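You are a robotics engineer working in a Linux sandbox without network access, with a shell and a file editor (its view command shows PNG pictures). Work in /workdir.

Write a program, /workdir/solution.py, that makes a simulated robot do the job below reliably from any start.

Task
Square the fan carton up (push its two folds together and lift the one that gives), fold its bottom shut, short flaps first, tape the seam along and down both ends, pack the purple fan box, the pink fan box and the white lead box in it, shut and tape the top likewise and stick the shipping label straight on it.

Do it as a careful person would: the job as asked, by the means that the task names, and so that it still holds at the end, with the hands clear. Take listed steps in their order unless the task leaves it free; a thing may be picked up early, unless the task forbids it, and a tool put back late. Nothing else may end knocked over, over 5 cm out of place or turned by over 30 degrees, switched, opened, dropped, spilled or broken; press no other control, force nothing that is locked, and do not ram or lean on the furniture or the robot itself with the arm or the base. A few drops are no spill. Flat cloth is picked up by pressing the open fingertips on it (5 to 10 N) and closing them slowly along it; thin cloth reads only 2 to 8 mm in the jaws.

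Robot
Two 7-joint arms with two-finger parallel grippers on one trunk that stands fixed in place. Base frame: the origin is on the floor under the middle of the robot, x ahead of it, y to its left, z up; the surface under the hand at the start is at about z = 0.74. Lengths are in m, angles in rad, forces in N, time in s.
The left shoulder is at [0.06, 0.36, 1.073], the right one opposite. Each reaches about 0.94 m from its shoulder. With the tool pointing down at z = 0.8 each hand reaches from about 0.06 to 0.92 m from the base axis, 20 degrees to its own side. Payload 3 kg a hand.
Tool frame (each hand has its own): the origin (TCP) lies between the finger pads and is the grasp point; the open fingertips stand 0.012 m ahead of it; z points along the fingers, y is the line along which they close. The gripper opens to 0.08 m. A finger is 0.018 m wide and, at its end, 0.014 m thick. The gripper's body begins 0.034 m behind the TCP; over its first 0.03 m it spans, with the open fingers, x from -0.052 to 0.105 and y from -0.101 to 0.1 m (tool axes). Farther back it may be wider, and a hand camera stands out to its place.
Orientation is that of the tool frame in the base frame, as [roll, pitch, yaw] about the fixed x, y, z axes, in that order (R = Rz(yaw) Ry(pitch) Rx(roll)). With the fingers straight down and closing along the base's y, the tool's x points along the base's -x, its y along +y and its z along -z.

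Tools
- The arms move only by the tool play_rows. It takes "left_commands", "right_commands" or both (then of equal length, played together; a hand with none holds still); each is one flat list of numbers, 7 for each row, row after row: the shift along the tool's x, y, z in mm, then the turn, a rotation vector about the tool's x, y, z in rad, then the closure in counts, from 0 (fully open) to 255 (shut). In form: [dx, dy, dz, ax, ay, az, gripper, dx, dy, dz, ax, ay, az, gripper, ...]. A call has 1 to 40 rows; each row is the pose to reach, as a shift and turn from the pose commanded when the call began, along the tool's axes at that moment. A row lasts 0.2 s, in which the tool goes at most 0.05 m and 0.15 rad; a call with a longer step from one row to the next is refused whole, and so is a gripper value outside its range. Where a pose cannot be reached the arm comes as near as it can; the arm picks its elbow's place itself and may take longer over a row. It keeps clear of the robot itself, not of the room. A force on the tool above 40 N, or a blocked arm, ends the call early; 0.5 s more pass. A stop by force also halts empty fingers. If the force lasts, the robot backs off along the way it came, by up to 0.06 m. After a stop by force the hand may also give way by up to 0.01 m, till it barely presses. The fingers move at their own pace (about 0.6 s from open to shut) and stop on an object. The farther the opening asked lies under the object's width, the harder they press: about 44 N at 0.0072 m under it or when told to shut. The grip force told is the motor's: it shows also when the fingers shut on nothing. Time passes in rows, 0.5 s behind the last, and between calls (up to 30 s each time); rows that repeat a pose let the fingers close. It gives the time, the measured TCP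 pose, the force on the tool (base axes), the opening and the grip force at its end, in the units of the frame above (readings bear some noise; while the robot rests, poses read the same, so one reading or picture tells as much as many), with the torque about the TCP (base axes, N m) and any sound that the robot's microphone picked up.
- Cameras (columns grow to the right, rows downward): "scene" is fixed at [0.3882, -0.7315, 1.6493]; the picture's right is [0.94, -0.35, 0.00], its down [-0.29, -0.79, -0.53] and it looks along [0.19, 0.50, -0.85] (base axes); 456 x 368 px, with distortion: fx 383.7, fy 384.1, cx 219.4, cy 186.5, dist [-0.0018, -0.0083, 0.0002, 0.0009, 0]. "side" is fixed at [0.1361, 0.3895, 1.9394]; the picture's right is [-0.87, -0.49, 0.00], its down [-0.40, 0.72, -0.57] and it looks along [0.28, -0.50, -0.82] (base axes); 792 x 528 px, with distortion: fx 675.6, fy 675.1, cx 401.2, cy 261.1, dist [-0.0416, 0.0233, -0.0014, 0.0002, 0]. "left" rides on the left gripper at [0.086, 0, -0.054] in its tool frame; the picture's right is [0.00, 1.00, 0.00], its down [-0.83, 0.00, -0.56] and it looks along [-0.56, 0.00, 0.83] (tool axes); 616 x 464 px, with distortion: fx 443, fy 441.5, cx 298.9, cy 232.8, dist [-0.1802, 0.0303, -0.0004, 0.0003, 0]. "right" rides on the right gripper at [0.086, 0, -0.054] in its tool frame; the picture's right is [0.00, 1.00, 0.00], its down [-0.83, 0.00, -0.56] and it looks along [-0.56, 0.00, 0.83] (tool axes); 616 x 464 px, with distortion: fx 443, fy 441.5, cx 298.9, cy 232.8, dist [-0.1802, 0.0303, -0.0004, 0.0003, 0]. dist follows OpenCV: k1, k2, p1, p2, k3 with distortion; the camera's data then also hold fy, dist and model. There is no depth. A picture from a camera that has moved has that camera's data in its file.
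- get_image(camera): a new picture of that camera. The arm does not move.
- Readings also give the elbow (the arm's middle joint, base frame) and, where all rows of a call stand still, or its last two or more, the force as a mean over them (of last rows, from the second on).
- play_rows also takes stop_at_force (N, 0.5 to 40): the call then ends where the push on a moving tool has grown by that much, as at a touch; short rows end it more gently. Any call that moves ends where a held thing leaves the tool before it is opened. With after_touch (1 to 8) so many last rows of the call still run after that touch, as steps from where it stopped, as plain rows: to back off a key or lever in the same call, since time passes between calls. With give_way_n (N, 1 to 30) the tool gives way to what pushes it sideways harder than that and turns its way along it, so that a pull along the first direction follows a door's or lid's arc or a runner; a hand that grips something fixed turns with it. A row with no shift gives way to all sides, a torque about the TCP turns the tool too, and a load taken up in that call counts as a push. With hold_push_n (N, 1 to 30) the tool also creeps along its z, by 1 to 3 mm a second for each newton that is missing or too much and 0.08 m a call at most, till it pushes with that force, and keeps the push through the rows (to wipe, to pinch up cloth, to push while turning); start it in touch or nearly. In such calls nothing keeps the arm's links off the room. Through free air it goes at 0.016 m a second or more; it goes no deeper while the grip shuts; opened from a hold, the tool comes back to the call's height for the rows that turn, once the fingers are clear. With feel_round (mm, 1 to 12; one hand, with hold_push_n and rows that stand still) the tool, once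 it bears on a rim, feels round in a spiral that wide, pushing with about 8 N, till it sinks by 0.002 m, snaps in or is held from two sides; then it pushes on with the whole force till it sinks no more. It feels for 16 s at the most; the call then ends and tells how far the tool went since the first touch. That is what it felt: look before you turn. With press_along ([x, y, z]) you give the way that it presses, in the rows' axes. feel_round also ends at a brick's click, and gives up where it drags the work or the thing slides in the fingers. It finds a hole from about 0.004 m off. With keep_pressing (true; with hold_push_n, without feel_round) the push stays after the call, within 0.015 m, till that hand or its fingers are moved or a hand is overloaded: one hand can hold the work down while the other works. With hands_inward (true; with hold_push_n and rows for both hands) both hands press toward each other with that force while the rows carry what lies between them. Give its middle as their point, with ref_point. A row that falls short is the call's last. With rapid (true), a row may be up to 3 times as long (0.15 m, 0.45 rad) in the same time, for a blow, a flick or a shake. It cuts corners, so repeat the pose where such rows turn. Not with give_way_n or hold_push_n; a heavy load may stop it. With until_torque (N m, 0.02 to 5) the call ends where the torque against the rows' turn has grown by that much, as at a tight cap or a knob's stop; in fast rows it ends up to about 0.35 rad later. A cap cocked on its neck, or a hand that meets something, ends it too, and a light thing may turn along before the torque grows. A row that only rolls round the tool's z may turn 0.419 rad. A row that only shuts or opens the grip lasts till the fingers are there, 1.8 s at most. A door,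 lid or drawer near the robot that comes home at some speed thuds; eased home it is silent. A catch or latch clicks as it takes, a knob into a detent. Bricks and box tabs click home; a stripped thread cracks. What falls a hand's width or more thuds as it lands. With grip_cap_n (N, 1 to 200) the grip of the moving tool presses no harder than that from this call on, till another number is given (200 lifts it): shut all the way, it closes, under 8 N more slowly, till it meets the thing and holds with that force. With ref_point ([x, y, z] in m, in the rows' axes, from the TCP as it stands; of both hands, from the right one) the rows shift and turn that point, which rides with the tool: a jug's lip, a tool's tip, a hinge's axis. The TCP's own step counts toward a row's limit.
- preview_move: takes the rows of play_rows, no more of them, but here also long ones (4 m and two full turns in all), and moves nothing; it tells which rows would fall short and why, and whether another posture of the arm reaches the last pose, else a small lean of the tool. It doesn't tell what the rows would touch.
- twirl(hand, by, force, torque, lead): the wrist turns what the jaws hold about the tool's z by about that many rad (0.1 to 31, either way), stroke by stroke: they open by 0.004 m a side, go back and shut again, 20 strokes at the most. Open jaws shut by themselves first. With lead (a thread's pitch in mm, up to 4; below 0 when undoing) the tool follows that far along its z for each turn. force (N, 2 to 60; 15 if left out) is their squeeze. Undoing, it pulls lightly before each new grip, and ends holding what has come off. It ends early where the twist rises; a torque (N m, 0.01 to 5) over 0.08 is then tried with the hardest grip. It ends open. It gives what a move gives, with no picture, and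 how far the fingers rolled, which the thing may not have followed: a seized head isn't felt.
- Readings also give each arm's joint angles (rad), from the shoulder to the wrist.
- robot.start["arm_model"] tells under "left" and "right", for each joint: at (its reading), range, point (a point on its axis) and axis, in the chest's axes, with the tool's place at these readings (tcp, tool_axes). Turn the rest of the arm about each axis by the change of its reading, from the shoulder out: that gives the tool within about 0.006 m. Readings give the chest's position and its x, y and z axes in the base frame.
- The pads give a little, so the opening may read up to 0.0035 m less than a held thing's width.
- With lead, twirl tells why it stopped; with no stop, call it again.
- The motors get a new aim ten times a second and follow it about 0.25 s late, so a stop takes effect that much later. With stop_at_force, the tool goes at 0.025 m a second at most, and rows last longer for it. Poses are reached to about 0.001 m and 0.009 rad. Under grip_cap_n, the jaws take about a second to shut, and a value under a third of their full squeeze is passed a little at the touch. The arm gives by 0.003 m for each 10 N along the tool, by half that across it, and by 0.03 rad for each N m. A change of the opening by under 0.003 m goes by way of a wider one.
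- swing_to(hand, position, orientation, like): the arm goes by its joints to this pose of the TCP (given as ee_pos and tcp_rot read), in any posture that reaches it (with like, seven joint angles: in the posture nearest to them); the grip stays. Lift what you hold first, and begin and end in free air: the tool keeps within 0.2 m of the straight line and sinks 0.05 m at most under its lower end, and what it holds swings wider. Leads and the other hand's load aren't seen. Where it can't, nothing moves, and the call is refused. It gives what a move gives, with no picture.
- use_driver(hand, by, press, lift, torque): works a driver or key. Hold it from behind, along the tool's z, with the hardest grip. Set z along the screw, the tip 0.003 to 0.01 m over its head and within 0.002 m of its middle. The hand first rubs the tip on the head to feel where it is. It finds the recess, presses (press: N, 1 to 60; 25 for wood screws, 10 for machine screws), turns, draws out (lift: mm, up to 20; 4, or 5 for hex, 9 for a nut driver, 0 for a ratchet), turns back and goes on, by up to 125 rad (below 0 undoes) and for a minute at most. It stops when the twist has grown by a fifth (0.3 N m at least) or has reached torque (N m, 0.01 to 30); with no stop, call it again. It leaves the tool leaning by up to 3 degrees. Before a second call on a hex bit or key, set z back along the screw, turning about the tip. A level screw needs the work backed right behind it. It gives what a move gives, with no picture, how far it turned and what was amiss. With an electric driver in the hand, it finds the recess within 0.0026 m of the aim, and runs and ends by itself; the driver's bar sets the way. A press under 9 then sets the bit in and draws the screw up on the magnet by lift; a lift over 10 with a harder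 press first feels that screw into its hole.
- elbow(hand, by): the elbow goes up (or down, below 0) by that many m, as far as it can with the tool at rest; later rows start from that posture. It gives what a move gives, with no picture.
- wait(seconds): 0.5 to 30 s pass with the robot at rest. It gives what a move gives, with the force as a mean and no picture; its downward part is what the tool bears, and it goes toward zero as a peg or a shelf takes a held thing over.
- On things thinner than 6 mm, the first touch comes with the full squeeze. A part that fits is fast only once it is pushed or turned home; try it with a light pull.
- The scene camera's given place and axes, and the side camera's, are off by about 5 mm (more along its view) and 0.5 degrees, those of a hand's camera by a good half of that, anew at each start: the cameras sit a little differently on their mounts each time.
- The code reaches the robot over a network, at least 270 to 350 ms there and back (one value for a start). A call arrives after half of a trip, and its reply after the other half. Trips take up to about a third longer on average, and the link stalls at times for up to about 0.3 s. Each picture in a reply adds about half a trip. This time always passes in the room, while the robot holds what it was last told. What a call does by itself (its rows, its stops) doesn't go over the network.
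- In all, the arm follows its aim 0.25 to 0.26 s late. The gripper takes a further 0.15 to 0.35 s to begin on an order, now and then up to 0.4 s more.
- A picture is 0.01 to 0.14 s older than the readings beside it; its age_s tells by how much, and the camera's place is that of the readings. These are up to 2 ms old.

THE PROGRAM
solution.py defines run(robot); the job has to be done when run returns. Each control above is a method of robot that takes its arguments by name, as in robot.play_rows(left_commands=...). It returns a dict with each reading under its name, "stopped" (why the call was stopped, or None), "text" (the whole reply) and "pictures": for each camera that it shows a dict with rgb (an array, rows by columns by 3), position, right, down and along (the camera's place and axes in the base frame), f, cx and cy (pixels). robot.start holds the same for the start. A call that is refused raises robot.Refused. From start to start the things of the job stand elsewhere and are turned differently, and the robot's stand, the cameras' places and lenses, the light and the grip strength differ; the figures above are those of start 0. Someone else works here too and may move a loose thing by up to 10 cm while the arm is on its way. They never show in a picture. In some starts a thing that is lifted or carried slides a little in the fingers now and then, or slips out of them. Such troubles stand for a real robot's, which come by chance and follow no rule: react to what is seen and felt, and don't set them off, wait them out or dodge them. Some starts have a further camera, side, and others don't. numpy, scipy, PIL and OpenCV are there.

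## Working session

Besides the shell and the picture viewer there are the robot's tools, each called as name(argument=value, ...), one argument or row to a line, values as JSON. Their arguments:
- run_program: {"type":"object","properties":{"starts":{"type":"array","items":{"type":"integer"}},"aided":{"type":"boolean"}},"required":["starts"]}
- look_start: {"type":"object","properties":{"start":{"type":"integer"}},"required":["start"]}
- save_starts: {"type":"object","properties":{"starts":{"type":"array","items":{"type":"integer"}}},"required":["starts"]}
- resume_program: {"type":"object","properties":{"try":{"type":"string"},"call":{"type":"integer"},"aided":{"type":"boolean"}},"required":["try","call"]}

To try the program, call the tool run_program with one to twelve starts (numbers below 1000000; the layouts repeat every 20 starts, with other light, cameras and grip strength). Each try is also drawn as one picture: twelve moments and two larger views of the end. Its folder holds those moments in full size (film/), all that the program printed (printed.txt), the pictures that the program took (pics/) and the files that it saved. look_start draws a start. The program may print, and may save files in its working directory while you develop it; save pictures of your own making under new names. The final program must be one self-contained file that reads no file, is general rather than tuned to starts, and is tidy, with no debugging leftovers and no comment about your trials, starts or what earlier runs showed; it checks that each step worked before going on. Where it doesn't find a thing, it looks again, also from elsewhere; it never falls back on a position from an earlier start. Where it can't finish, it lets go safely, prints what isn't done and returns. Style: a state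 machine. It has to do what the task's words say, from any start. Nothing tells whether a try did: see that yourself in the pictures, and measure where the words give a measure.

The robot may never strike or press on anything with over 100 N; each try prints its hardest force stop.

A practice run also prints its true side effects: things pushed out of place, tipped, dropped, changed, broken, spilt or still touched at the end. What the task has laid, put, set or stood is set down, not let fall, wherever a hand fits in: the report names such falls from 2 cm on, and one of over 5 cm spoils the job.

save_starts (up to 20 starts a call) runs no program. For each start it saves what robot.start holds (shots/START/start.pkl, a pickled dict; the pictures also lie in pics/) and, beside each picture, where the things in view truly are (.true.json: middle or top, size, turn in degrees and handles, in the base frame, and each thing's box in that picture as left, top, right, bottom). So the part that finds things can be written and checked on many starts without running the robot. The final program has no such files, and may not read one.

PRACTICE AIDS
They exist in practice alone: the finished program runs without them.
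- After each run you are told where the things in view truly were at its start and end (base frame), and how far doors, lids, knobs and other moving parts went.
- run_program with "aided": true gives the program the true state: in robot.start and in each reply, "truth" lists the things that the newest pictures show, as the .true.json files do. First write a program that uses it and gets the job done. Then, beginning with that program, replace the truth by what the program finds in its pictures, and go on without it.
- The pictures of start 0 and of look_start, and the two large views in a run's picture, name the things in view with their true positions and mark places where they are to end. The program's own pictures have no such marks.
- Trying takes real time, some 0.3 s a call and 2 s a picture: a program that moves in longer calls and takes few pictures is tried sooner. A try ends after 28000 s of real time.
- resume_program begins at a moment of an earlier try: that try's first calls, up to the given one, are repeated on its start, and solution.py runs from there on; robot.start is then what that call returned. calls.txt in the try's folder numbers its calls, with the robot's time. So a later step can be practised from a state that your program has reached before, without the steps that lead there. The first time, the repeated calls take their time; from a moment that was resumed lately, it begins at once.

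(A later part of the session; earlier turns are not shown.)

```bash
cd /workdir && sed -n 331,800p job.py
```

```text
        hands = self.hands
        hands.opening['right'] = 0.056
        grip = self.close_in('gun', self.gun_path)['right'][-1]
        hands.move(right=grip, speed=0.06)
        hands.grip(right=0)
        require(hands.holds('right', HANDLE_WIDTH), 'the tape gun was missed')
        self.eyes.shoot('right')
        hands.shift(right=Z * 0.08, speed=0.06)
        hands.arms['right'].overhang = HANDLE_END

    def put_gun(self, place):
        hands = self.hands
        _, above, grip = self.gun_path(place)['right']
        if norm(step_between(hands.aim['right'], above)[0]) > 0.1:
            hands.prepare(right=[above, grip])
        hands.move(right=[above, shifted(grip, Z * 0.012)], speed=0.1)
        hands.touch(5, right=-Z * 0.022)
        hands.grip(right=0.052)
        hands.arms['right'].overhang = CAMERA
        hands.shift(right=Z * 0.08)
        self.eyes.places['gun'] = place

    def fetch_gun(self):
        self.take_gun()
        return self.tape

    def return_gun(self):
        self.put_gun(self.gun_home)
        return self.turn_over if self.to_pack else self.label

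    def gun_pose(self, along, up, lean):
        """The tool, when the roller is at this place on the seam and the handle leans back by `lean`."""
        c = self.carton
        return pose(c.point(along, 0, LID + up), rotation(c.side, -lean) @ axes(c.side, -Z)) @ GUN_GRIP

    def tape_path(self):
        out = OUTER_LENGTH + ROLLER
        stages = ((-out - 0.010, 0.04, TOP_LEAN), (-out - 0.010, -TAPE_DOWN, FIRST_LEAN), (-out, 0, TOP_LEAN),
                  (-0.02, ROLLER, TOP_LEAN), (OUTER_LENGTH, ROLLER, -30), (out, -0.015, END_LEAN), (out, -TAPE_DOWN, END_LEAN),
                  (out + 0.02, -0.05, CUT_LEAN), (out + 0.025, -0.02, -30), (out + 0.03, 0.06, -10))
        return [self.gun_pose(*stage) for stage in stages]

    def roll_on_wall(self, along, *stages):
        """Push the roller on an end wall and roll it through these heights and leans. Tells how far inward the wall was.

        The wrist's torque tells the touch. The jaws give beyond it, which keeps the push even.
        """
        hands = self.hands
        inward = -np.sign(along) * self.carton.end
        hands.move(right=self.gun_pose(along, *stages[0]), speed=0.06, spin=0.3, dwell=3)
        lever = np.cross((hands.aim['right'] @ inv(GUN_GRIP))[:3, 3] - hands.aim['right'][:3, 3], -inward)
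        idle = hands.torque('right')
        depth = hands.bear(2, 0.028, lambda: (hands.torque('right') - idle) @ lever / (lever @ lever), 750, right=inward) - 0.0025
        for stage in stages:
            hands.move(right=shifted(self.gun_pose(along, *stage), inward * (depth + 0.009)), speed=0.025, spin=0.2, dwell=2)
        return depth

    def tape(self):
        """Roll the tape up the far end, along the seam and down the near end."""
        hands = self.hands
        path = self.tape_path()
        hands.move(right=pose(hands.home['right'], path[0][:3, :3], WRIST), speed=0.1, spin=0.4)
        hands.prepare(right=path)
        self.eyes.shoot('right')
        hands.move(right=path[1], speed=0.08, dwell=3)
        weight = hands.force('right')[2]
        out = OUTER_LENGTH + ROLLER
        hands.heard.clear()
        for _ in range(3):
            ahead = self.roll_on_wall(-out - 0.008, (-TAPE_DOWN, FIRST_LEAN), (-0.04, -10), (-0.018, TOP_LEAN)) - 0.008
            if 'rip' in hands.heard:
                break
            hands.shift(right=-self.carton.end * 0.016, speed=0.04)
        require('rip' in hands.heard, 'the tape did not take')
        hands.move(right=[self.gun_pose(ahead - out + 0.007, 0, TOP_LEAN),
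                          self.gun_pose(ahead - out + 0.010, 0.012, TOP_LEAN)], speed=0.03)

        def roll_on_top(depth, *stages):
            for along, lean in stages:
                hands.move(right=self.gun_pose(ahead + along, ROLLER - depth, lean), speed=0.04, spin=0.3, dwell=2)
                depth += hands.bear(8, 0.025, lambda: hands.force('right')[2] - weight, right=-Z)
            return depth

        sunk = roll_on_top(0, (-OUTER_LENGTH + 0.008, TOP_LEAN), (-0.07, TOP_LEAN), (-0.02, TOP_LEAN))
        require(hands.heard.count('rip') > 3 and 'snap' not in hands.heard, 'the tape did not follow the seam')
        aside = self.holds()[1]
        hands.move(left=[shifted(hands.aim['left'], Z * 0.03), shifted(aside, Z * 0.03), aside], dwell=2)
        hands.bear(14, 0.012, left=-Z)
        roll_on_top(sunk, (0.05, -18), (OUTER_LENGTH - 0.008, -28))
        hands.move(right=[self.gun_pose(ahead + OUTER_LENGTH + 0.014, 0.011, -38),
                          self.gun_pose(ahead + out + 0.007, -0.003, END_LEAN)], speed=0.03, spin=0.3)
        self.roll_on_wall(ahead + out + 0.007, (-0.016, END_LEAN), (-0.038, END_LEAN), (-TAPE_DOWN, END_LEAN), (-TAPE_DOWN, CUT_LEAN))
        hands.move(right=path[-3:], speed=0.06, spin=0.4)
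        require('snap' in hands.heard, 'the tape was not cut')
        hands.shift(left=Z * 0.04)
        hands.go_home('left')
        return self.return_gun

    # ----- turning over -----

    def turn_over(self):
        hands = self.hands
        c = self.eyes.carton(self.carton, shut=True)
        goal = self.packing_place()
        grip_height = 0.018 - WALL

        def clamp(middle, across, roll, pitch, gap):
            """Open fingertips on both long walls, rolled about the line between them, the wrists raised by `pitch`."""
            poses = []
            for sign in (-1, 1):
                flat = pose(middle + sign * across * (OUTER_WIDTH + gap), rotation(across, roll) @ axes(-sign * across, -Z), (0, 0, TIP))
                edge = flat[:3, 3] + flat[:3, 2] * TIP + Z * FINGER_WIDTH / 2
                poses.append(turned(flat, np.cross(sign * across, Z), pitch, edge))
            return poses

        start, end = c.point(0, 0, grip_height), goal.point(0, 0, -WALL - grip_height)
        across, squeeze = heading(c.direction + 90), -0.003

        def aloft(share):
            return (start + (end - start) * share) * [1, 1, 0] + Z * (TABLE + 0.225)

        approach = [clamp(start + Z * 0.13, across, 0, 40, 0.02), clamp(start, across, 0, 40, 0.02)]
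        clamped = [clamp(start, across, 0, 40, squeeze)]
        lifted = [clamp(aloft(s), heading(c.direction + 90 + (goal.direction - c.direction) * s), 0, 40 * (1 - s * s), squeeze)
                  for s in np.linspace(0, 1, 11)]
        rolled = [clamp(aloft(1), goal.side, roll, 0, squeeze) for roll in np.linspace(0, -180, 13)[1:]]
        lowered = [clamp(aloft(1) + (end + Z * 0.008 - aloft(1)) * s, goal.side, -180, 31 * min(1, 2 * s), squeeze)
                   for s in np.linspace(0, 1, 7)[1:]]
        released = [clamp(end + Z * up, goal.side, -180, 31, gap) for up, gap in ((0, 0.012), (0.03, 0.03), (0.16, 0.05))]

        hands.opening.update(left=WIDE_OPEN, right=WIDE_OPEN)
        hands.prepare(**together(approach, clamped, lifted, rolled, lowered, released))
        hands.move(**together(approach), speed=0.12)
        hands.move(**together(clamped), speed=0.025, dwell=2)
        hands.move(**together(lifted), speed=0.07, spin=0.4)
        hands.move(**together(rolled), speed=0.07, spin=0.5)
        hands.move(**together(lowered), speed=0.07, spin=0.4)
        hands.touch(3, left=-Z * 0.016, right=-Z * 0.016)
        hands.move(**together(released), speed=0.08)
        self.carton = self.eyes.carton(goal)
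        return self.pack

    # ----- packing -----

    def packing(self, name, place, flip, camera):
        """The stages of putting a box in the carton, across it, with the camera to the left (-1) or right (1).

        The hand only fits in the middle. From there a fan box is shoved towards its end: by rolling the open hand,
        then with shut fingers behind it, and at last by opening them.
        """
        c, towards = self.carton, BOX_END[name]
        length, width, height = BOXES[name]
        grip = height - (0.022 if towards else 0.014)
        hold = (min(0.02, length / 5), 0, TIP)
        floor, tallest = CARD / 2 - WALL, BOXES['pink'][2]
        pick = pose(lying(place)[:3, 3] + Z * grip, axes(-Z, heading(place[2] + flip)), hold)

        def carried(along, up):
            return pose(c.point(along * towards, 0, up), axes(-Z, camera * c.side), hold)

        def inside(along, up, roll, pad=0):
            """The fingertips, or the pad this far behind their middle, over the boxes' tops; the wrist rolled back."""
            turn = rotation(np.cross(c.end, Z), towards * roll) @ leaning(-camera * c.side, 10, camera * c.side)
            behind = -towards * np.sign(turn[:, 1] @ c.end) * pad
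            return pose(c.point(along * towards, 0, floor + tallest + up), turn, (0, behind, TIP))

        over, rest = carried(0, FLAP + 0.025 + grip), floor + max(grip, tallest - 0.043)
        stages = dict(reach=[pick @ pose((0.04, 0, -0.25)), shifted(pick, Z * 0.055)],
                      pick=[pick],
                      carry=[shifted(pick, Z * (over[2, 3] - pick[2, 3])), over],
                      lower=[carried(0, rest + 0.010)])
        if towards:
            pad = width / 2 + 0.005
            stages.update(shove=[inside(-pad, -0.016, 0, pad), inside(0.011, -0.013, 19, pad), inside(0.007, 0.012, 17, pad),
                                 inside(0, 0.014, 0)],
                          behind=[inside(-0.019, 0.008, -10)],
                          push=[inside(-0.019, -0.016, -10), inside(0.011, -0.016, 0)],
                          leave=[inside(0, -0.010, 0), carried(0, floor + tallest + 0.03), over])
        else:
            stages.update(leave=[over])
        return stages

    def pack(self):
        hands, name = self.hands, self.to_pack[0]
        width = BOXES[name][1]

        def path_of(place, flip, camera):
            return chain(self.packing(name, place, flip, camera))

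        if not self.packers(self.carton, name):
            self.carry_carton(self.packing_place())
        ways = [(hand, flip, camera) for hand in self.packers(self.carton, name) or HANDS for flip in (0, 180) for camera in (-1, 1)]
        hand, flip, camera = min(ways, key=lambda way: hands.strain(way[0], path_of(self.eyes.places[name], *way[1:])))
        hands.park(other(hand))
        hands.opening[hand] = width + 0.02
        self.close_in(name, lambda place: {hand: path_of(place, flip, camera)})
        stages = {key: {hand: stage} for key, stage in self.packing(name, self.eyes.places[name], flip, camera).items()}
        hands.move(**stages['pick'], speed=0.05)
        hands.grip(**{hand: 0})
        require(hands.holds(hand, width), 'the %s box was missed' % name)
        hands.move(**stages['carry'], speed=0.15)
        hands.move(**stages['lower'], speed=0.06, dwell=1)
        hands.touch(3, **{hand: -Z * (0.018 if BOX_END[name] else 0.012)})
        hands.grip(**{hand: width + 0.01})
        if BOX_END[name]:
            hands.move(**stages['shove'], speed=0.03, spin=0.3)
            hands.grip(**{hand: 0})
            hands.move(**stages['behind'], speed=0.04, dwell=2)
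            require(not hands.touch(4, **{hand: -Z * 0.024}), 'the %s box was not shoved aside' % name)
            hands.move(**stages['push'], speed=0.03, spin=0.3)
            hands.grip(**{hand: 0.04})
            hands.grip(**{hand: 0.072})
            hands.grip(**{hand: 0.03})
        hands.move(**stages['leave'], speed=0.1)
        self.to_pack.remove(name)
        self.carton = self.eyes.carton(self.carton)
        return self.pack if self.to_pack else self.square

    # ----- labelling -----

    def labelling(self, place, skew):
        """The stages in which the left hand peels the label off by its free end and lays it on a long flap, far end first."""
        c, free_end = self.carton, heading(place[2])

        def pinching(point, behind, pitch):
            """The fingertips on this point of a label that slopes down ahead, at an angle of `skew` to its length."""
            in_line = axes(-behind * cos(pitch) - Z * sin(pitch), np.cross(behind, Z))
            return pose(point, in_line @ rotation(Y, skew), (0, 0, TIP))

        def laying(angle, pitch, up=0):
            return pinching(c.point(-0.049 + 0.096 * cos(angle), -LABEL_OFFSET, LID + 0.096 * sin(angle) + up), c.end, pitch)

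        pinch = pinching(lying(place)[:3, 3] + free_end * (LABEL_LENGTH / 2 - 0.015) + Z * (FEEDER_HEIGHT + 0.003), free_end, 36)
        laid = laying(19, 46)
        return dict(reach=[shifted(pinch @ pose(-Z * 0.10), Z * 0.13), shifted(pinch, free_end * 0.04 + Z * 0.05)],
                    pinch=[shifted(pinch, free_end * 0.035), pinch],
                    peel=[shifted(pinch, Z * 0.105 - free_end * 0.037), shifted(pinch, Z * 0.17 - free_end * 0.02)],
                    carry=[laying(49, 36, 0.07), laying(49, 36, 0.01)],
                    lay=[laying(49, 36, 0.002), laying(40, 38), laying(30, 42), laid],
                    leave=[shifted(laid, c.end * 0.045), shifted(laid, c.end * 0.05 + Z * 0.06), shifted(laid, Z * 0.08 - c.side * 0.15)])

    def label(self):
        hands, eyes = self.hands, self.eyes
        c = self.carton = eyes.carton(self.carton, shut=True)
        away = unit(c.side - c.end)
        dabs = [fingertip_on(c.point(along, -LABEL_OFFSET, LID + 0.008), Z, leaning(away, 22, away))
                for along in np.linspace(-0.044, 0.046, 6)]
        hands.opening.update(left=0.032, right=0)
        skew = min((0, 15, 30), key=lambda skew: hands.strain('left', chain(self.labelling(eyes.places['label'], skew))) + skew / 100)
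        self.close_in('label', lambda place: {'left': chain(self.labelling(place, skew))})
        stages = self.labelling(eyes.places['label'], skew)
        hands.move(left=stages['pinch'], speed=0.05)
        hands.grip(left=0.010)
        hands.shift(left=Z * 0.010, speed=0.04)
        hands.grip(left=0)
        hands.move(left=stages['peel'], speed=0.04)
        hands.go_home('right')
        hands.move(left=stages['carry'], speed=0.12)
        hands.move(left=stages['lay'], speed=0.03)
        hands.prepare(right=[shifted(dabs[0], c.side * 0.12 + Z * 0.06), *dabs])
        for dab in dabs:
            hands.move(right=dab, speed=0.08)
            require(hands.touch(6, right=-Z * 0.018), 'the lid was not felt')
            hands.bear(12, 0.008, right=-Z)
            if dab is dabs[0]:
                hands.grip(left=0.024)
                hands.move(left=stages['leave'], speed=0.04)
                hands.go_home('left')
            hands.move(right=dab, speed=0.04)
        hands.shift(right=Z * 0.08)
        self.carton = eyes.carton(c, shut=True)
        return None


def run(robot):
    job = Job(robot)
    state = job.survey
    while state:
        print(state.__name__)
        state = state()
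```

```bash
cd /workdir && cat sight.py dev.py mk.sh
```

```text
# ---------------------------------------------------------------------------
# Seeing. A thing is a few convex parts of one paint; it is found by fitting their outline to pictures.
# ---------------------------------------------------------------------------

LENS = np.array([0.086, 0, -0.054])     # a hand's camera, in the tool's frame
LENS_TILT = 34.2                        # between the fingers and its axis
FREE_TILT = 28                          # between the fingers and the middle of its free view
# Red over green and blue over green, as logarithms and against the table's; and how far they may be off.
PAINTS = {'card': (0.34, -0.46, 0.29), 'tape': (0.46, -0.66, 0.19), 'red': (1.0, -0.08, 0.42),
          'purple': (0.13, 0.26, 0.13), 'pink': (0.32, 0.09, 0.14), 'white': (0.05, -0.02, 0.14), 'table': (0, 0, 0.1)}


def watching(target, side, height, tilt):
    """The pose from which a hand's camera looks at a point, from `height` above it and `tilt` towards `side`."""
    return pose(target + (Z + side * np.tan(np.radians(tilt))) * height, leaning(side, tilt - FREE_TILT, side), LENS)


def tones(rgb):
    red, green, blue = cv2.split(np.log(cv2.GaussianBlur(rgb.astype(np.float32), (0, 0), 0.9) + 4))
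    return np.dstack([red - green, blue - green, green])


def table_tone(rgb):
    """The commonest greyish tone of a picture."""
    tone = tones(rgb).reshape(-1, 3)
    middle = np.array([-0.03, -0.04, np.median(tone[:, 2])])
    for spread in (0.25, 0.12, 0.06):
        near = (norm(tone[:, :2] - middle[:2], axis=1) < spread) & (abs(tone[:, 2] - middle[2]) < 0.5)
        middle = np.median(tone[near], axis=0)
    return middle


class Picture:
    def __init__(self, data, mount, grey, gap):
        self.told = pose(data['position'], np.column_stack([data['right'], data['down'], data['along']]))
        self.mount = mount
        self.focus, self.centre = np.array([data['f'], data['fy']]), np.array([data['cx'], data['cy']])
        self.lens = data['dist']
        self.tone = (tones(data['rgb']) - grey).astype(np.float32)
        self.free = np.ones(self.tone.shape[:2], np.float32)
        tool = pose(self.eye, rotation(self.turn[:, 0], LENS_TILT) @ axes(self.turn[:, 2], -self.turn[:, 1]), LENS)
        for side in (-1, 1):
            finger = [(x, side * (gap / 2 + y), z) for x in (-0.012, 0.012)
                      for y, z in ((-0.002, TIP + 0.002), (0.016, TIP + 0.002), (0.028, -0.02), (0.028, -0.034), (-0.002, -0.034))]
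            cv2.fillConvexPoly(self.free, cv2.convexHull(self.project(placed(finger, tool)).astype(np.int32)), 0)
        self.plain = cv2.cvtColor(data['rgb'], cv2.COLOR_RGB2GRAY)

    @property
    def eye(self):
        return (self.told @ self.mount.correction)[:3, 3]

    @property
    def turn(self):
        return (self.told @ self.mount.correction)[:3, :3]

    def landmarks(self):
        """The rays to the picture's telling spots, in the camera's axes, and what each spot looks like."""
        spots, looks = cv2.SIFT_create(1500, contrastThreshold=0.02).detectAndCompute(self.plain, self.free.astype(np.uint8))
        if len(spots) < 2:
            return np.empty((0, 3)), np.empty((0, 128), np.float32)
        bent = (np.array([[spot.pt] for spot in spots]) - 0.25 - self.centre) / self.focus
        straight = cv2.undistortPoints(bent, np.eye(3), np.array(self.lens))[:, 0]
        return np.column_stack([straight, np.ones(len(spots))]), looks

    def project(self, points):
        x, y, z = np.moveaxis((points - self.eye) @ self.turn, -1, 0)
        x, y = x / np.maximum(z, 0.005), y / np.maximum(z, 0.005)
        k1, k2, p1, p2, k3 = self.lens
        r = np.minimum(x * x + y * y, 2)
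        swell = 1 + r * (k1 + r * (k2 + r * k3))
        bent = [x * swell + 2 * p1 * x * y + p2 * (r + 2 * x * x), y * swell + p1 * (r + 2 * y * y) + 2 * p2 * x * y]
        return np.stack(bent, axis=-1) * self.focus + self.centre

    def cast(self, points, height):
        """Where the rays through these points meet a level plane."""
        return self.eye + (points - self.eye) * (height - self.eye[2]) / (points[:, 2:] - self.eye[2])

    def likeness(self, paint):
        """For each pixel, from 0 to 1, how like the paint it is; NaN where the fingers are."""
        red, blue, spread = PAINTS[paint]
        alike = 1 / (1 + (np.hypot(self.tone[..., 0] - red, self.tone[..., 1] - blue) / spread) ** 6)
        if paint == 'white':
            alike *= np.clip((self.tone[..., 2] - 0.07) / 0.25, 0, 1)
        if paint == 'table':
            alike *= self.tone[..., 2] > -0.6
        return np.where(self.free > 0, alike, np.nan).astype(np.float32)

    def sample(self, image, points):
        pixels = self.project(points).astype(np.float32)
        return cv2.remap(image, pixels[..., 0], pixels[..., 1], cv2.INTER_LINEAR, borderValue=np.nan)

    def share(self, paint, points):
        """How much of these points shows the paint."""
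        seen = self.sample(self.likeness(paint), np.array([points]))
        return np.nan_to_num(seen).sum() / max(np.isfinite(seen).sum(), 0.3 * len(points))

    def plan_view(self, paint, height, low, high, step):
        """The likeness on a level rectangle, with x along the rows; and the points of it."""
        xs, ys = np.meshgrid(np.arange(low[0], high[0], step), np.arange(low[1], high[1], step), indexing='ij')
        grid = np.dstack([xs, ys, np.full_like(xs, height)])
        return self.sample(self.likeness(paint), grid), grid

    def outline(self, parts):
        """Points along the outline of these parts, as weights of all their corners, and a step outward from each."""
        corners, weights, onward, owners, rings = np.vstack(parts), [], [], [], []
        one, first = np.eye(len(corners)), 0
        for k, part in enumerate(parts):
            shadow = self.cast(part, TABLE)[:, :2].astype(np.float32)
            ring = cv2.convexHull(shadow, returnPoints=False)[:, 0]
            rings.append(shadow[ring])
            for a, b in zip(first + ring, first + np.roll(ring, -1)):
                count = int(norm(corners[a] - corners[b]) / 0.005) + 1
                weights += [one[a] + (one[b] - one[a]) * (i + 0.5) / count for i in range(count)]
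                onward += [corners[b] - corners[a]] * count
                owners += [k] * count
            first += len(part)
        points = np.array(weights) @ corners
        outward = np.cross(points - self.eye, onward)
        outward /= norm(outward, axis=1, keepdims=True) + 1e-12
        beyond = self.cast(points + outward * 0.004, TABLE)
        bare = [all(cv2.pointPolygonTest(ring, (x, y), False) < 0 for ring in rings) for x, y, _ in beyond]
        return np.array(weights)[bare], outward[bare]


class Mount:
    """How a hand's camera really sits: so that the rays to a spot from two of its pictures meet."""

    def __init__(self):
        self.views, self.sightings = [], []
        self.correction = np.eye(4)

    def learn(self, picture):
        rays, looks = picture.landmarks()
        for camera, old_rays, old_looks in self.views:
            if len(rays) and len(old_rays) and norm((camera - picture.told)[:3, 3]) > 0.05:
                self.sightings += [(camera, old_rays[best.trainIdx], picture.told, rays[best.queryIdx])
                                   for best, second in cv2.BFMatcher().knnMatch(looks, old_looks, k=2)
                                   if best.distance < 0.75 * second.distance]
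        self.views.append((picture.told, rays, looks))
        if len(self.sightings) < 60:
            return
        first, first_ray, second, second_ray = map(np.array, zip(*self.sightings))

        def correction(errors):
            return pose(errors[:3] * 0.003, Rotation.from_rotvec(errors[3:] * 0.005).as_matrix())

        def misses(errors):
            a, b = first @ correction(errors), second @ correction(errors)
            u, v = (a[:, :3, :3] @ first_ray[..., None])[..., 0], (b[:, :3, :3] @ second_ray[..., None])[..., 0]
            across_u, across_v = np.cross(u, (b - a)[:, :3, 3]), np.cross(v, (b - a)[:, :3, 3])
            return picture.focus[0] * (across_u * v).sum(1) / np.sqrt((across_u ** 2 + across_v ** 2).sum(1))

        errors, missed = np.zeros(6), misses(np.zeros(6))
        slopes = np.array([misses(nudge) - missed for nudge in np.eye(6)]).T
        for pixels in np.geomspace(8, 0.8, 20):
            trust = 1 / (1 + ((missed + slopes @ errors) / pixels) ** 2) ** 2
            errors = -np.linalg.solve(slopes.T * trust @ slopes + pixels ** 2 * np.eye(6), slopes.T * trust @ missed)
        self.correction = correction(errors)


class Shape:
    """`parts(place)` gives the corners of each convex part; `units` are small steps of each number of a place."""

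    def __init__(self, paint, parts, units=(0.001, 0.001, 0.5)):
        self.paint, self.parts, self.units = paint, parts, np.array(units)

    @classmethod
    def rigid(cls, paint, *parts):
        return cls(paint, lambda place: [placed(part, lying(place)) for part in parts])

    @classmethod
    def carton(cls, rim, shut):
        """Its place is x, y, direction and corner, and then how far each flap leans in, unless they are shut."""
        def parts(place):
            carton = Carton(*place[:4], rim)
            return [carton.walls()] + ([] if shut else carton.flaps(place[4:]))
        return cls('card', parts, (0.001, 0.001, 0.5, 0.5) + (() if shut else (0.5,) * 4))

    def candidates(self, picture, guess, reach, sweep, count):
        """The places within `reach` and `sweep` of the guess where the picture has most of this shape, and how much."""
        top = np.vstack(self.parts(guess))[:, 2].max()
        size = norm(picture.cast(np.vstack(self.parts(guess)), top)[:, :2] - guess[:2], axis=1).max()
        step = max(0.004, size / 40)
        half = int(size / step) + 6
        view, grid = picture.plan_view(self.paint, top, guess[:2] - reach - half * step, guess[:2] + reach + half * step, step)
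        without_print = binary_fill_holes(cv2.morphologyEx(np.nan_to_num(view), cv2.MORPH_CLOSE, np.ones((3, 3))) > 0.5)
        seen = np.isfinite(view).astype(np.float32)
        view = seen * (without_print - np.float32(0.4))

        def mean_under(mask):
            total, share = (cv2.matchTemplate(image, mask / mask.sum(), cv2.TM_CCORR) for image in (view, seen))
            return total / np.maximum(share, 0.5)

        found = []
        for turn in np.arange(-sweep, sweep + 1, 5):
            place = np.array([*guess[:2], guess[2] + turn, *guess[3:]])
            body = np.zeros((2 * half + 1,) * 2, np.float32)
            for part in self.parts(place):
                shadow = (picture.cast(part, top)[:, :2] - guess[:2])[:, ::-1] / step + half
                cv2.fillConvexPoly(body, cv2.convexHull(shadow.round().astype(np.int32)), 1)
            match = mean_under(body) - mean_under(cv2.dilate(body, np.ones((7, 7))) - body)
            for i, j in np.argwhere((match == cv2.dilate(match, np.ones((9, 9)))) & (match > 0.3)):
                found.append((np.array([*grid[i + half, j + half, :2], *place[2:]]), match[i, j]))
        best = []
        for place, match in sorted(found, key=lambda entry: -entry[1]):
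            if len(best) < count and all(norm((place - other)[:3] / [0.02, 0.02, 15]) > 1 for other, _ in best):
                best.append((place, match))
        return best

    def fit(self, pictures, place, reaches=(0.024, 0.014, 0.008, 0.005, 0.004, 0.004)):
        """The place near this one that fits the pictures best, and the share of the outline that is then seen."""
        place = np.array(place, float)
        likenesses = [picture.likeness(self.paint) for picture in pictures]
        for reach in reaches:
            parts = self.parts(place)
            corners = np.vstack(parts)
            nudged = np.array([np.vstack(self.parts(place + nudge)) - corners for nudge in np.diag(self.units)])
            slopes, misses, strengths = [], [], []
            for picture, likeness in zip(pictures, likenesses):
                weights, outward = picture.outline(parts)
                points = weights @ corners
                step = norm(points - picture.eye, axis=1).mean() / picture.focus[0] / 2     # half a pixel
                offsets = np.arange(-int(reach / step) - 4, int(reach / step) + 5) * step
                across = picture.sample(likeness, points[:, None] + outward[:, None] * offsets[:, None])
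                seen = np.isfinite(across[:, len(offsets) // 2])
                offsets = offsets[4:-4]
                drop = np.clip(np.nan_to_num(across[:, :-8] - across[:, 8:]), 0, 1) ** 2
                best = (drop * np.exp(-(offsets / reach) ** 2)).argmax(1)
                drop *= abs(np.arange(len(offsets)) - best[:, None]) <= 4
                misses.append((drop @ offsets / (drop.sum(1) + 1e-9))[seen])
                strengths.append(np.clip(drop.max(1) * 4, 0, 1)[seen])
                slopes.append(((weights @ nudged) * outward).sum(2).T[seen])
            slopes, misses, strengths = np.vstack(slopes), np.hstack(misses), np.hstack(strengths)
            change = np.zeros(len(place))
            for _ in range(5):
                trust = strengths / (1 + ((misses - slopes @ change) / (reach / 2)) ** 2) ** 2
                change = np.linalg.solve(slopes.T * trust @ slopes + 1e-7 * np.eye(len(place)), slopes.T * trust @ misses)
            place += change * self.units
        return place, (strengths * (abs(misses - slopes @ change) < 0.003)).sum() / max(len(misses), 25)

    def find(self, pictures, guess, reach, sweep, count=3):
        """The best place round the guess, and how sure it is, from 0 to 1."""
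        best = (None, 0)
        for picture in pictures:
            for place, match in self.candidates(picture, np.array(guess, float), np.array(reach), sweep, count):
                place, seen = self.fit([picture], place)
                best = max(best, (place, np.sqrt(seen * match)), key=lambda entry: entry[1])
        return best if best[0] is None else (self.fit(pictures, best[0], (0.008, 0.005, 0.005))[0], best[1])


SHAPES = {'flat': Shape.rigid('card', block(2 * FLAT_HALF - 0.008, 0.301, 0.009, 0.003), block(2 * FLAT_HALF, WALL, 0.009, 0.003)),
          'gun': Shape.rigid('red', HANDLE, disc(0.036, 0.053)),
          'label': Shape.rigid('white', block(LABEL_LENGTH, LABEL_WIDTH, FEEDER_HEIGHT, FEEDER_HEIGHT - 0.0001)),
          'purple': Shape.rigid('purple', block(*BOXES['purple'])),
          'pink': Shape.rigid('pink', block(*BOXES['pink'])),
          'white': Shape.rigid('white', block(*BOXES['white'], BOXES['white'][2] - 0.0001))}


def table_edge(pictures):
    """The x at which the table's top begins."""
    views = [picture.plan_view('table', TABLE, (0.1, -0.6), (0.8, 0.5), 0.004) for picture in pictures]
    rows = np.hstack([view for view, _ in views])
    is_table = np.nansum(rows, axis=1) > 0.25 * np.isfinite(rows).sum(1) + 1
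    begins = np.flatnonzero(np.convolve(is_table, np.ones(8), 'valid') == 8)
    return views[0][1][begins[0], 0, 0] if len(begins) and begins[0] else None


def seam_of(picture, carton):
    """The shut carton, moved onto the dark line between its long flaps; or None if there is no such line."""
    alongs, step = np.linspace(-0.11, 0.11, 45), 0.0005
    acrosses = np.arange(-70, 71) * step
    brightness = np.where(picture.free > 0, picture.tone[..., 2], np.nan).astype(np.float32)
    view = picture.sample(brightness, carton.point(alongs[:, None, None], acrosses[:, None], LID))
    groove = np.clip(np.nan_to_num(np.minimum(view[:, :-16], view[:, 16:]) - view[:, 8:-8]), 0, 0.5)
    lines = [(offset, slope) for offset in range(-36, 37) for slope in range(-24, 25)]
    depths = np.array([groove[range(45), np.round(62 + offset + slope * alongs / 0.11).astype(int)].mean() for offset, slope in lines])
    if depths.max() < 0.06:
        return None
    offset, slope = np.array(lines)[depths > 0.9 * depths.max()].mean(0) * step
    x, y, _ = carton.point(0, offset, 0)
    return Carton(x, y, carton.direction + np.degrees(slope / 0.11), carton.corner, carton.rim)

_run=run
def run(robot):
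    import pickle, builtins, sys, linecache, traceback
    np.set_printoptions(precision=4, suppress=True, linewidth=160)
    class Proxy:
        def __init__(s):
            s.Refused=robot.Refused; s.old=[]; s.f=open('log.pkl','wb'); s.n=0; s.truth={}
            if REPLAY:
                with open('/workdir/runs/%s/log.pkl'%REPLAY[0],'rb') as f:
                    for i in range(REPLAY[1]+1): s.old.append(pickle.load(f))
                s.start=pickle.loads(s.old[0][2])
            else:
                s.start=robot.start
                if 'arm_model' not in s.start: s.start=dict(s.start,arm_model=pickle.load(open('/workdir/shots/6/start.pkl','rb'))['arm_model'])
            s.keep('start',{},s.start)
        def keep(s,name,kw,r):
            f=sys._getframe(2); where=[]
            while f:
                if type(f.f_locals.get('self')).__name__ not in('Hands','Arm') and f.f_code.co_name not in('run','<module>') and f.f_globals is globals(): where.append((f.f_code.co_name,f.f_lineno))
                f=f.f_back
            if isinstance(r,dict):
                for t in r.get('truth',[]): s.truth[t['name']]=t
            pickle.dump((name,dict(kw,where=where),pickle.dumps(r)),s.f); s.f.flush()
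        def __getattr__(s,name):
            def call(**kw):
                s.n+=1
                if s.n<len(s.old):
                    nm,k,r=s.old[s.n]; r=pickle.loads(r)
                    if nm!=name: raise SystemExit('replay diverged at %d: %s was %s'%(s.n,name,nm))
                    for a in kw:
                        if a.endswith('commands') and (a not in k or len(k[a])!=len(kw[a]) or np.abs(np.array(k[a])-kw[a]).max()>0.05): _print('replay differs at',s.n)
                else:
                    try: r=getattr(robot,name)(**kw)
                    except robot.Refused as e: r=str(e)
                s.keep(name,kw,r)
                if isinstance(r,str): raise robot.Refused(r)
                return r
            return call
    _print=builtins.print
    px=Proxy()
    def quiet(*a,**k):
        if px.n>=len(px.old): _print('#%d'%px.n,*a,**k)
    globals()['print']=quiet
    _find=Shape.find; notes=open('finds.pkl','wb')
    def find(s,pictures,guess,*a,**k):
        r=_find(s,pictures,guess,*a,**k); f=sys._getframe(1)
        pickle.dump((px.n,f.f_code.co_name,f.f_locals.get('name','carton'),np.array(guess),r,dict(px.truth)),notes); notes.flush()
        return r
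    Shape.find=find
    if LENIENT:
        def lenient(ok,why):
            if not ok: print('WARN',why)
        globals()['require']=lenient
    try: _run(px)
    except (Trouble,robot.Refused) as e:
        print('ABORT',e)
        try: px.get_image(camera='side')
        except robot.Refused: pass
#!/bin/bash
cd /workdir
{ cat ${SRC:-core.py things.py sight.py eyes.py job.py}; if [ -n "$1" ]; then echo "REPLAY=('$(basename $(ls -d runs/$1*))',$2)"; else echo "REPLAY=None"; fi; echo "LENIENT=${LENIENT:-0}"; cat dev.py; } > solution.py
python3 -m py_compile solution.py
```

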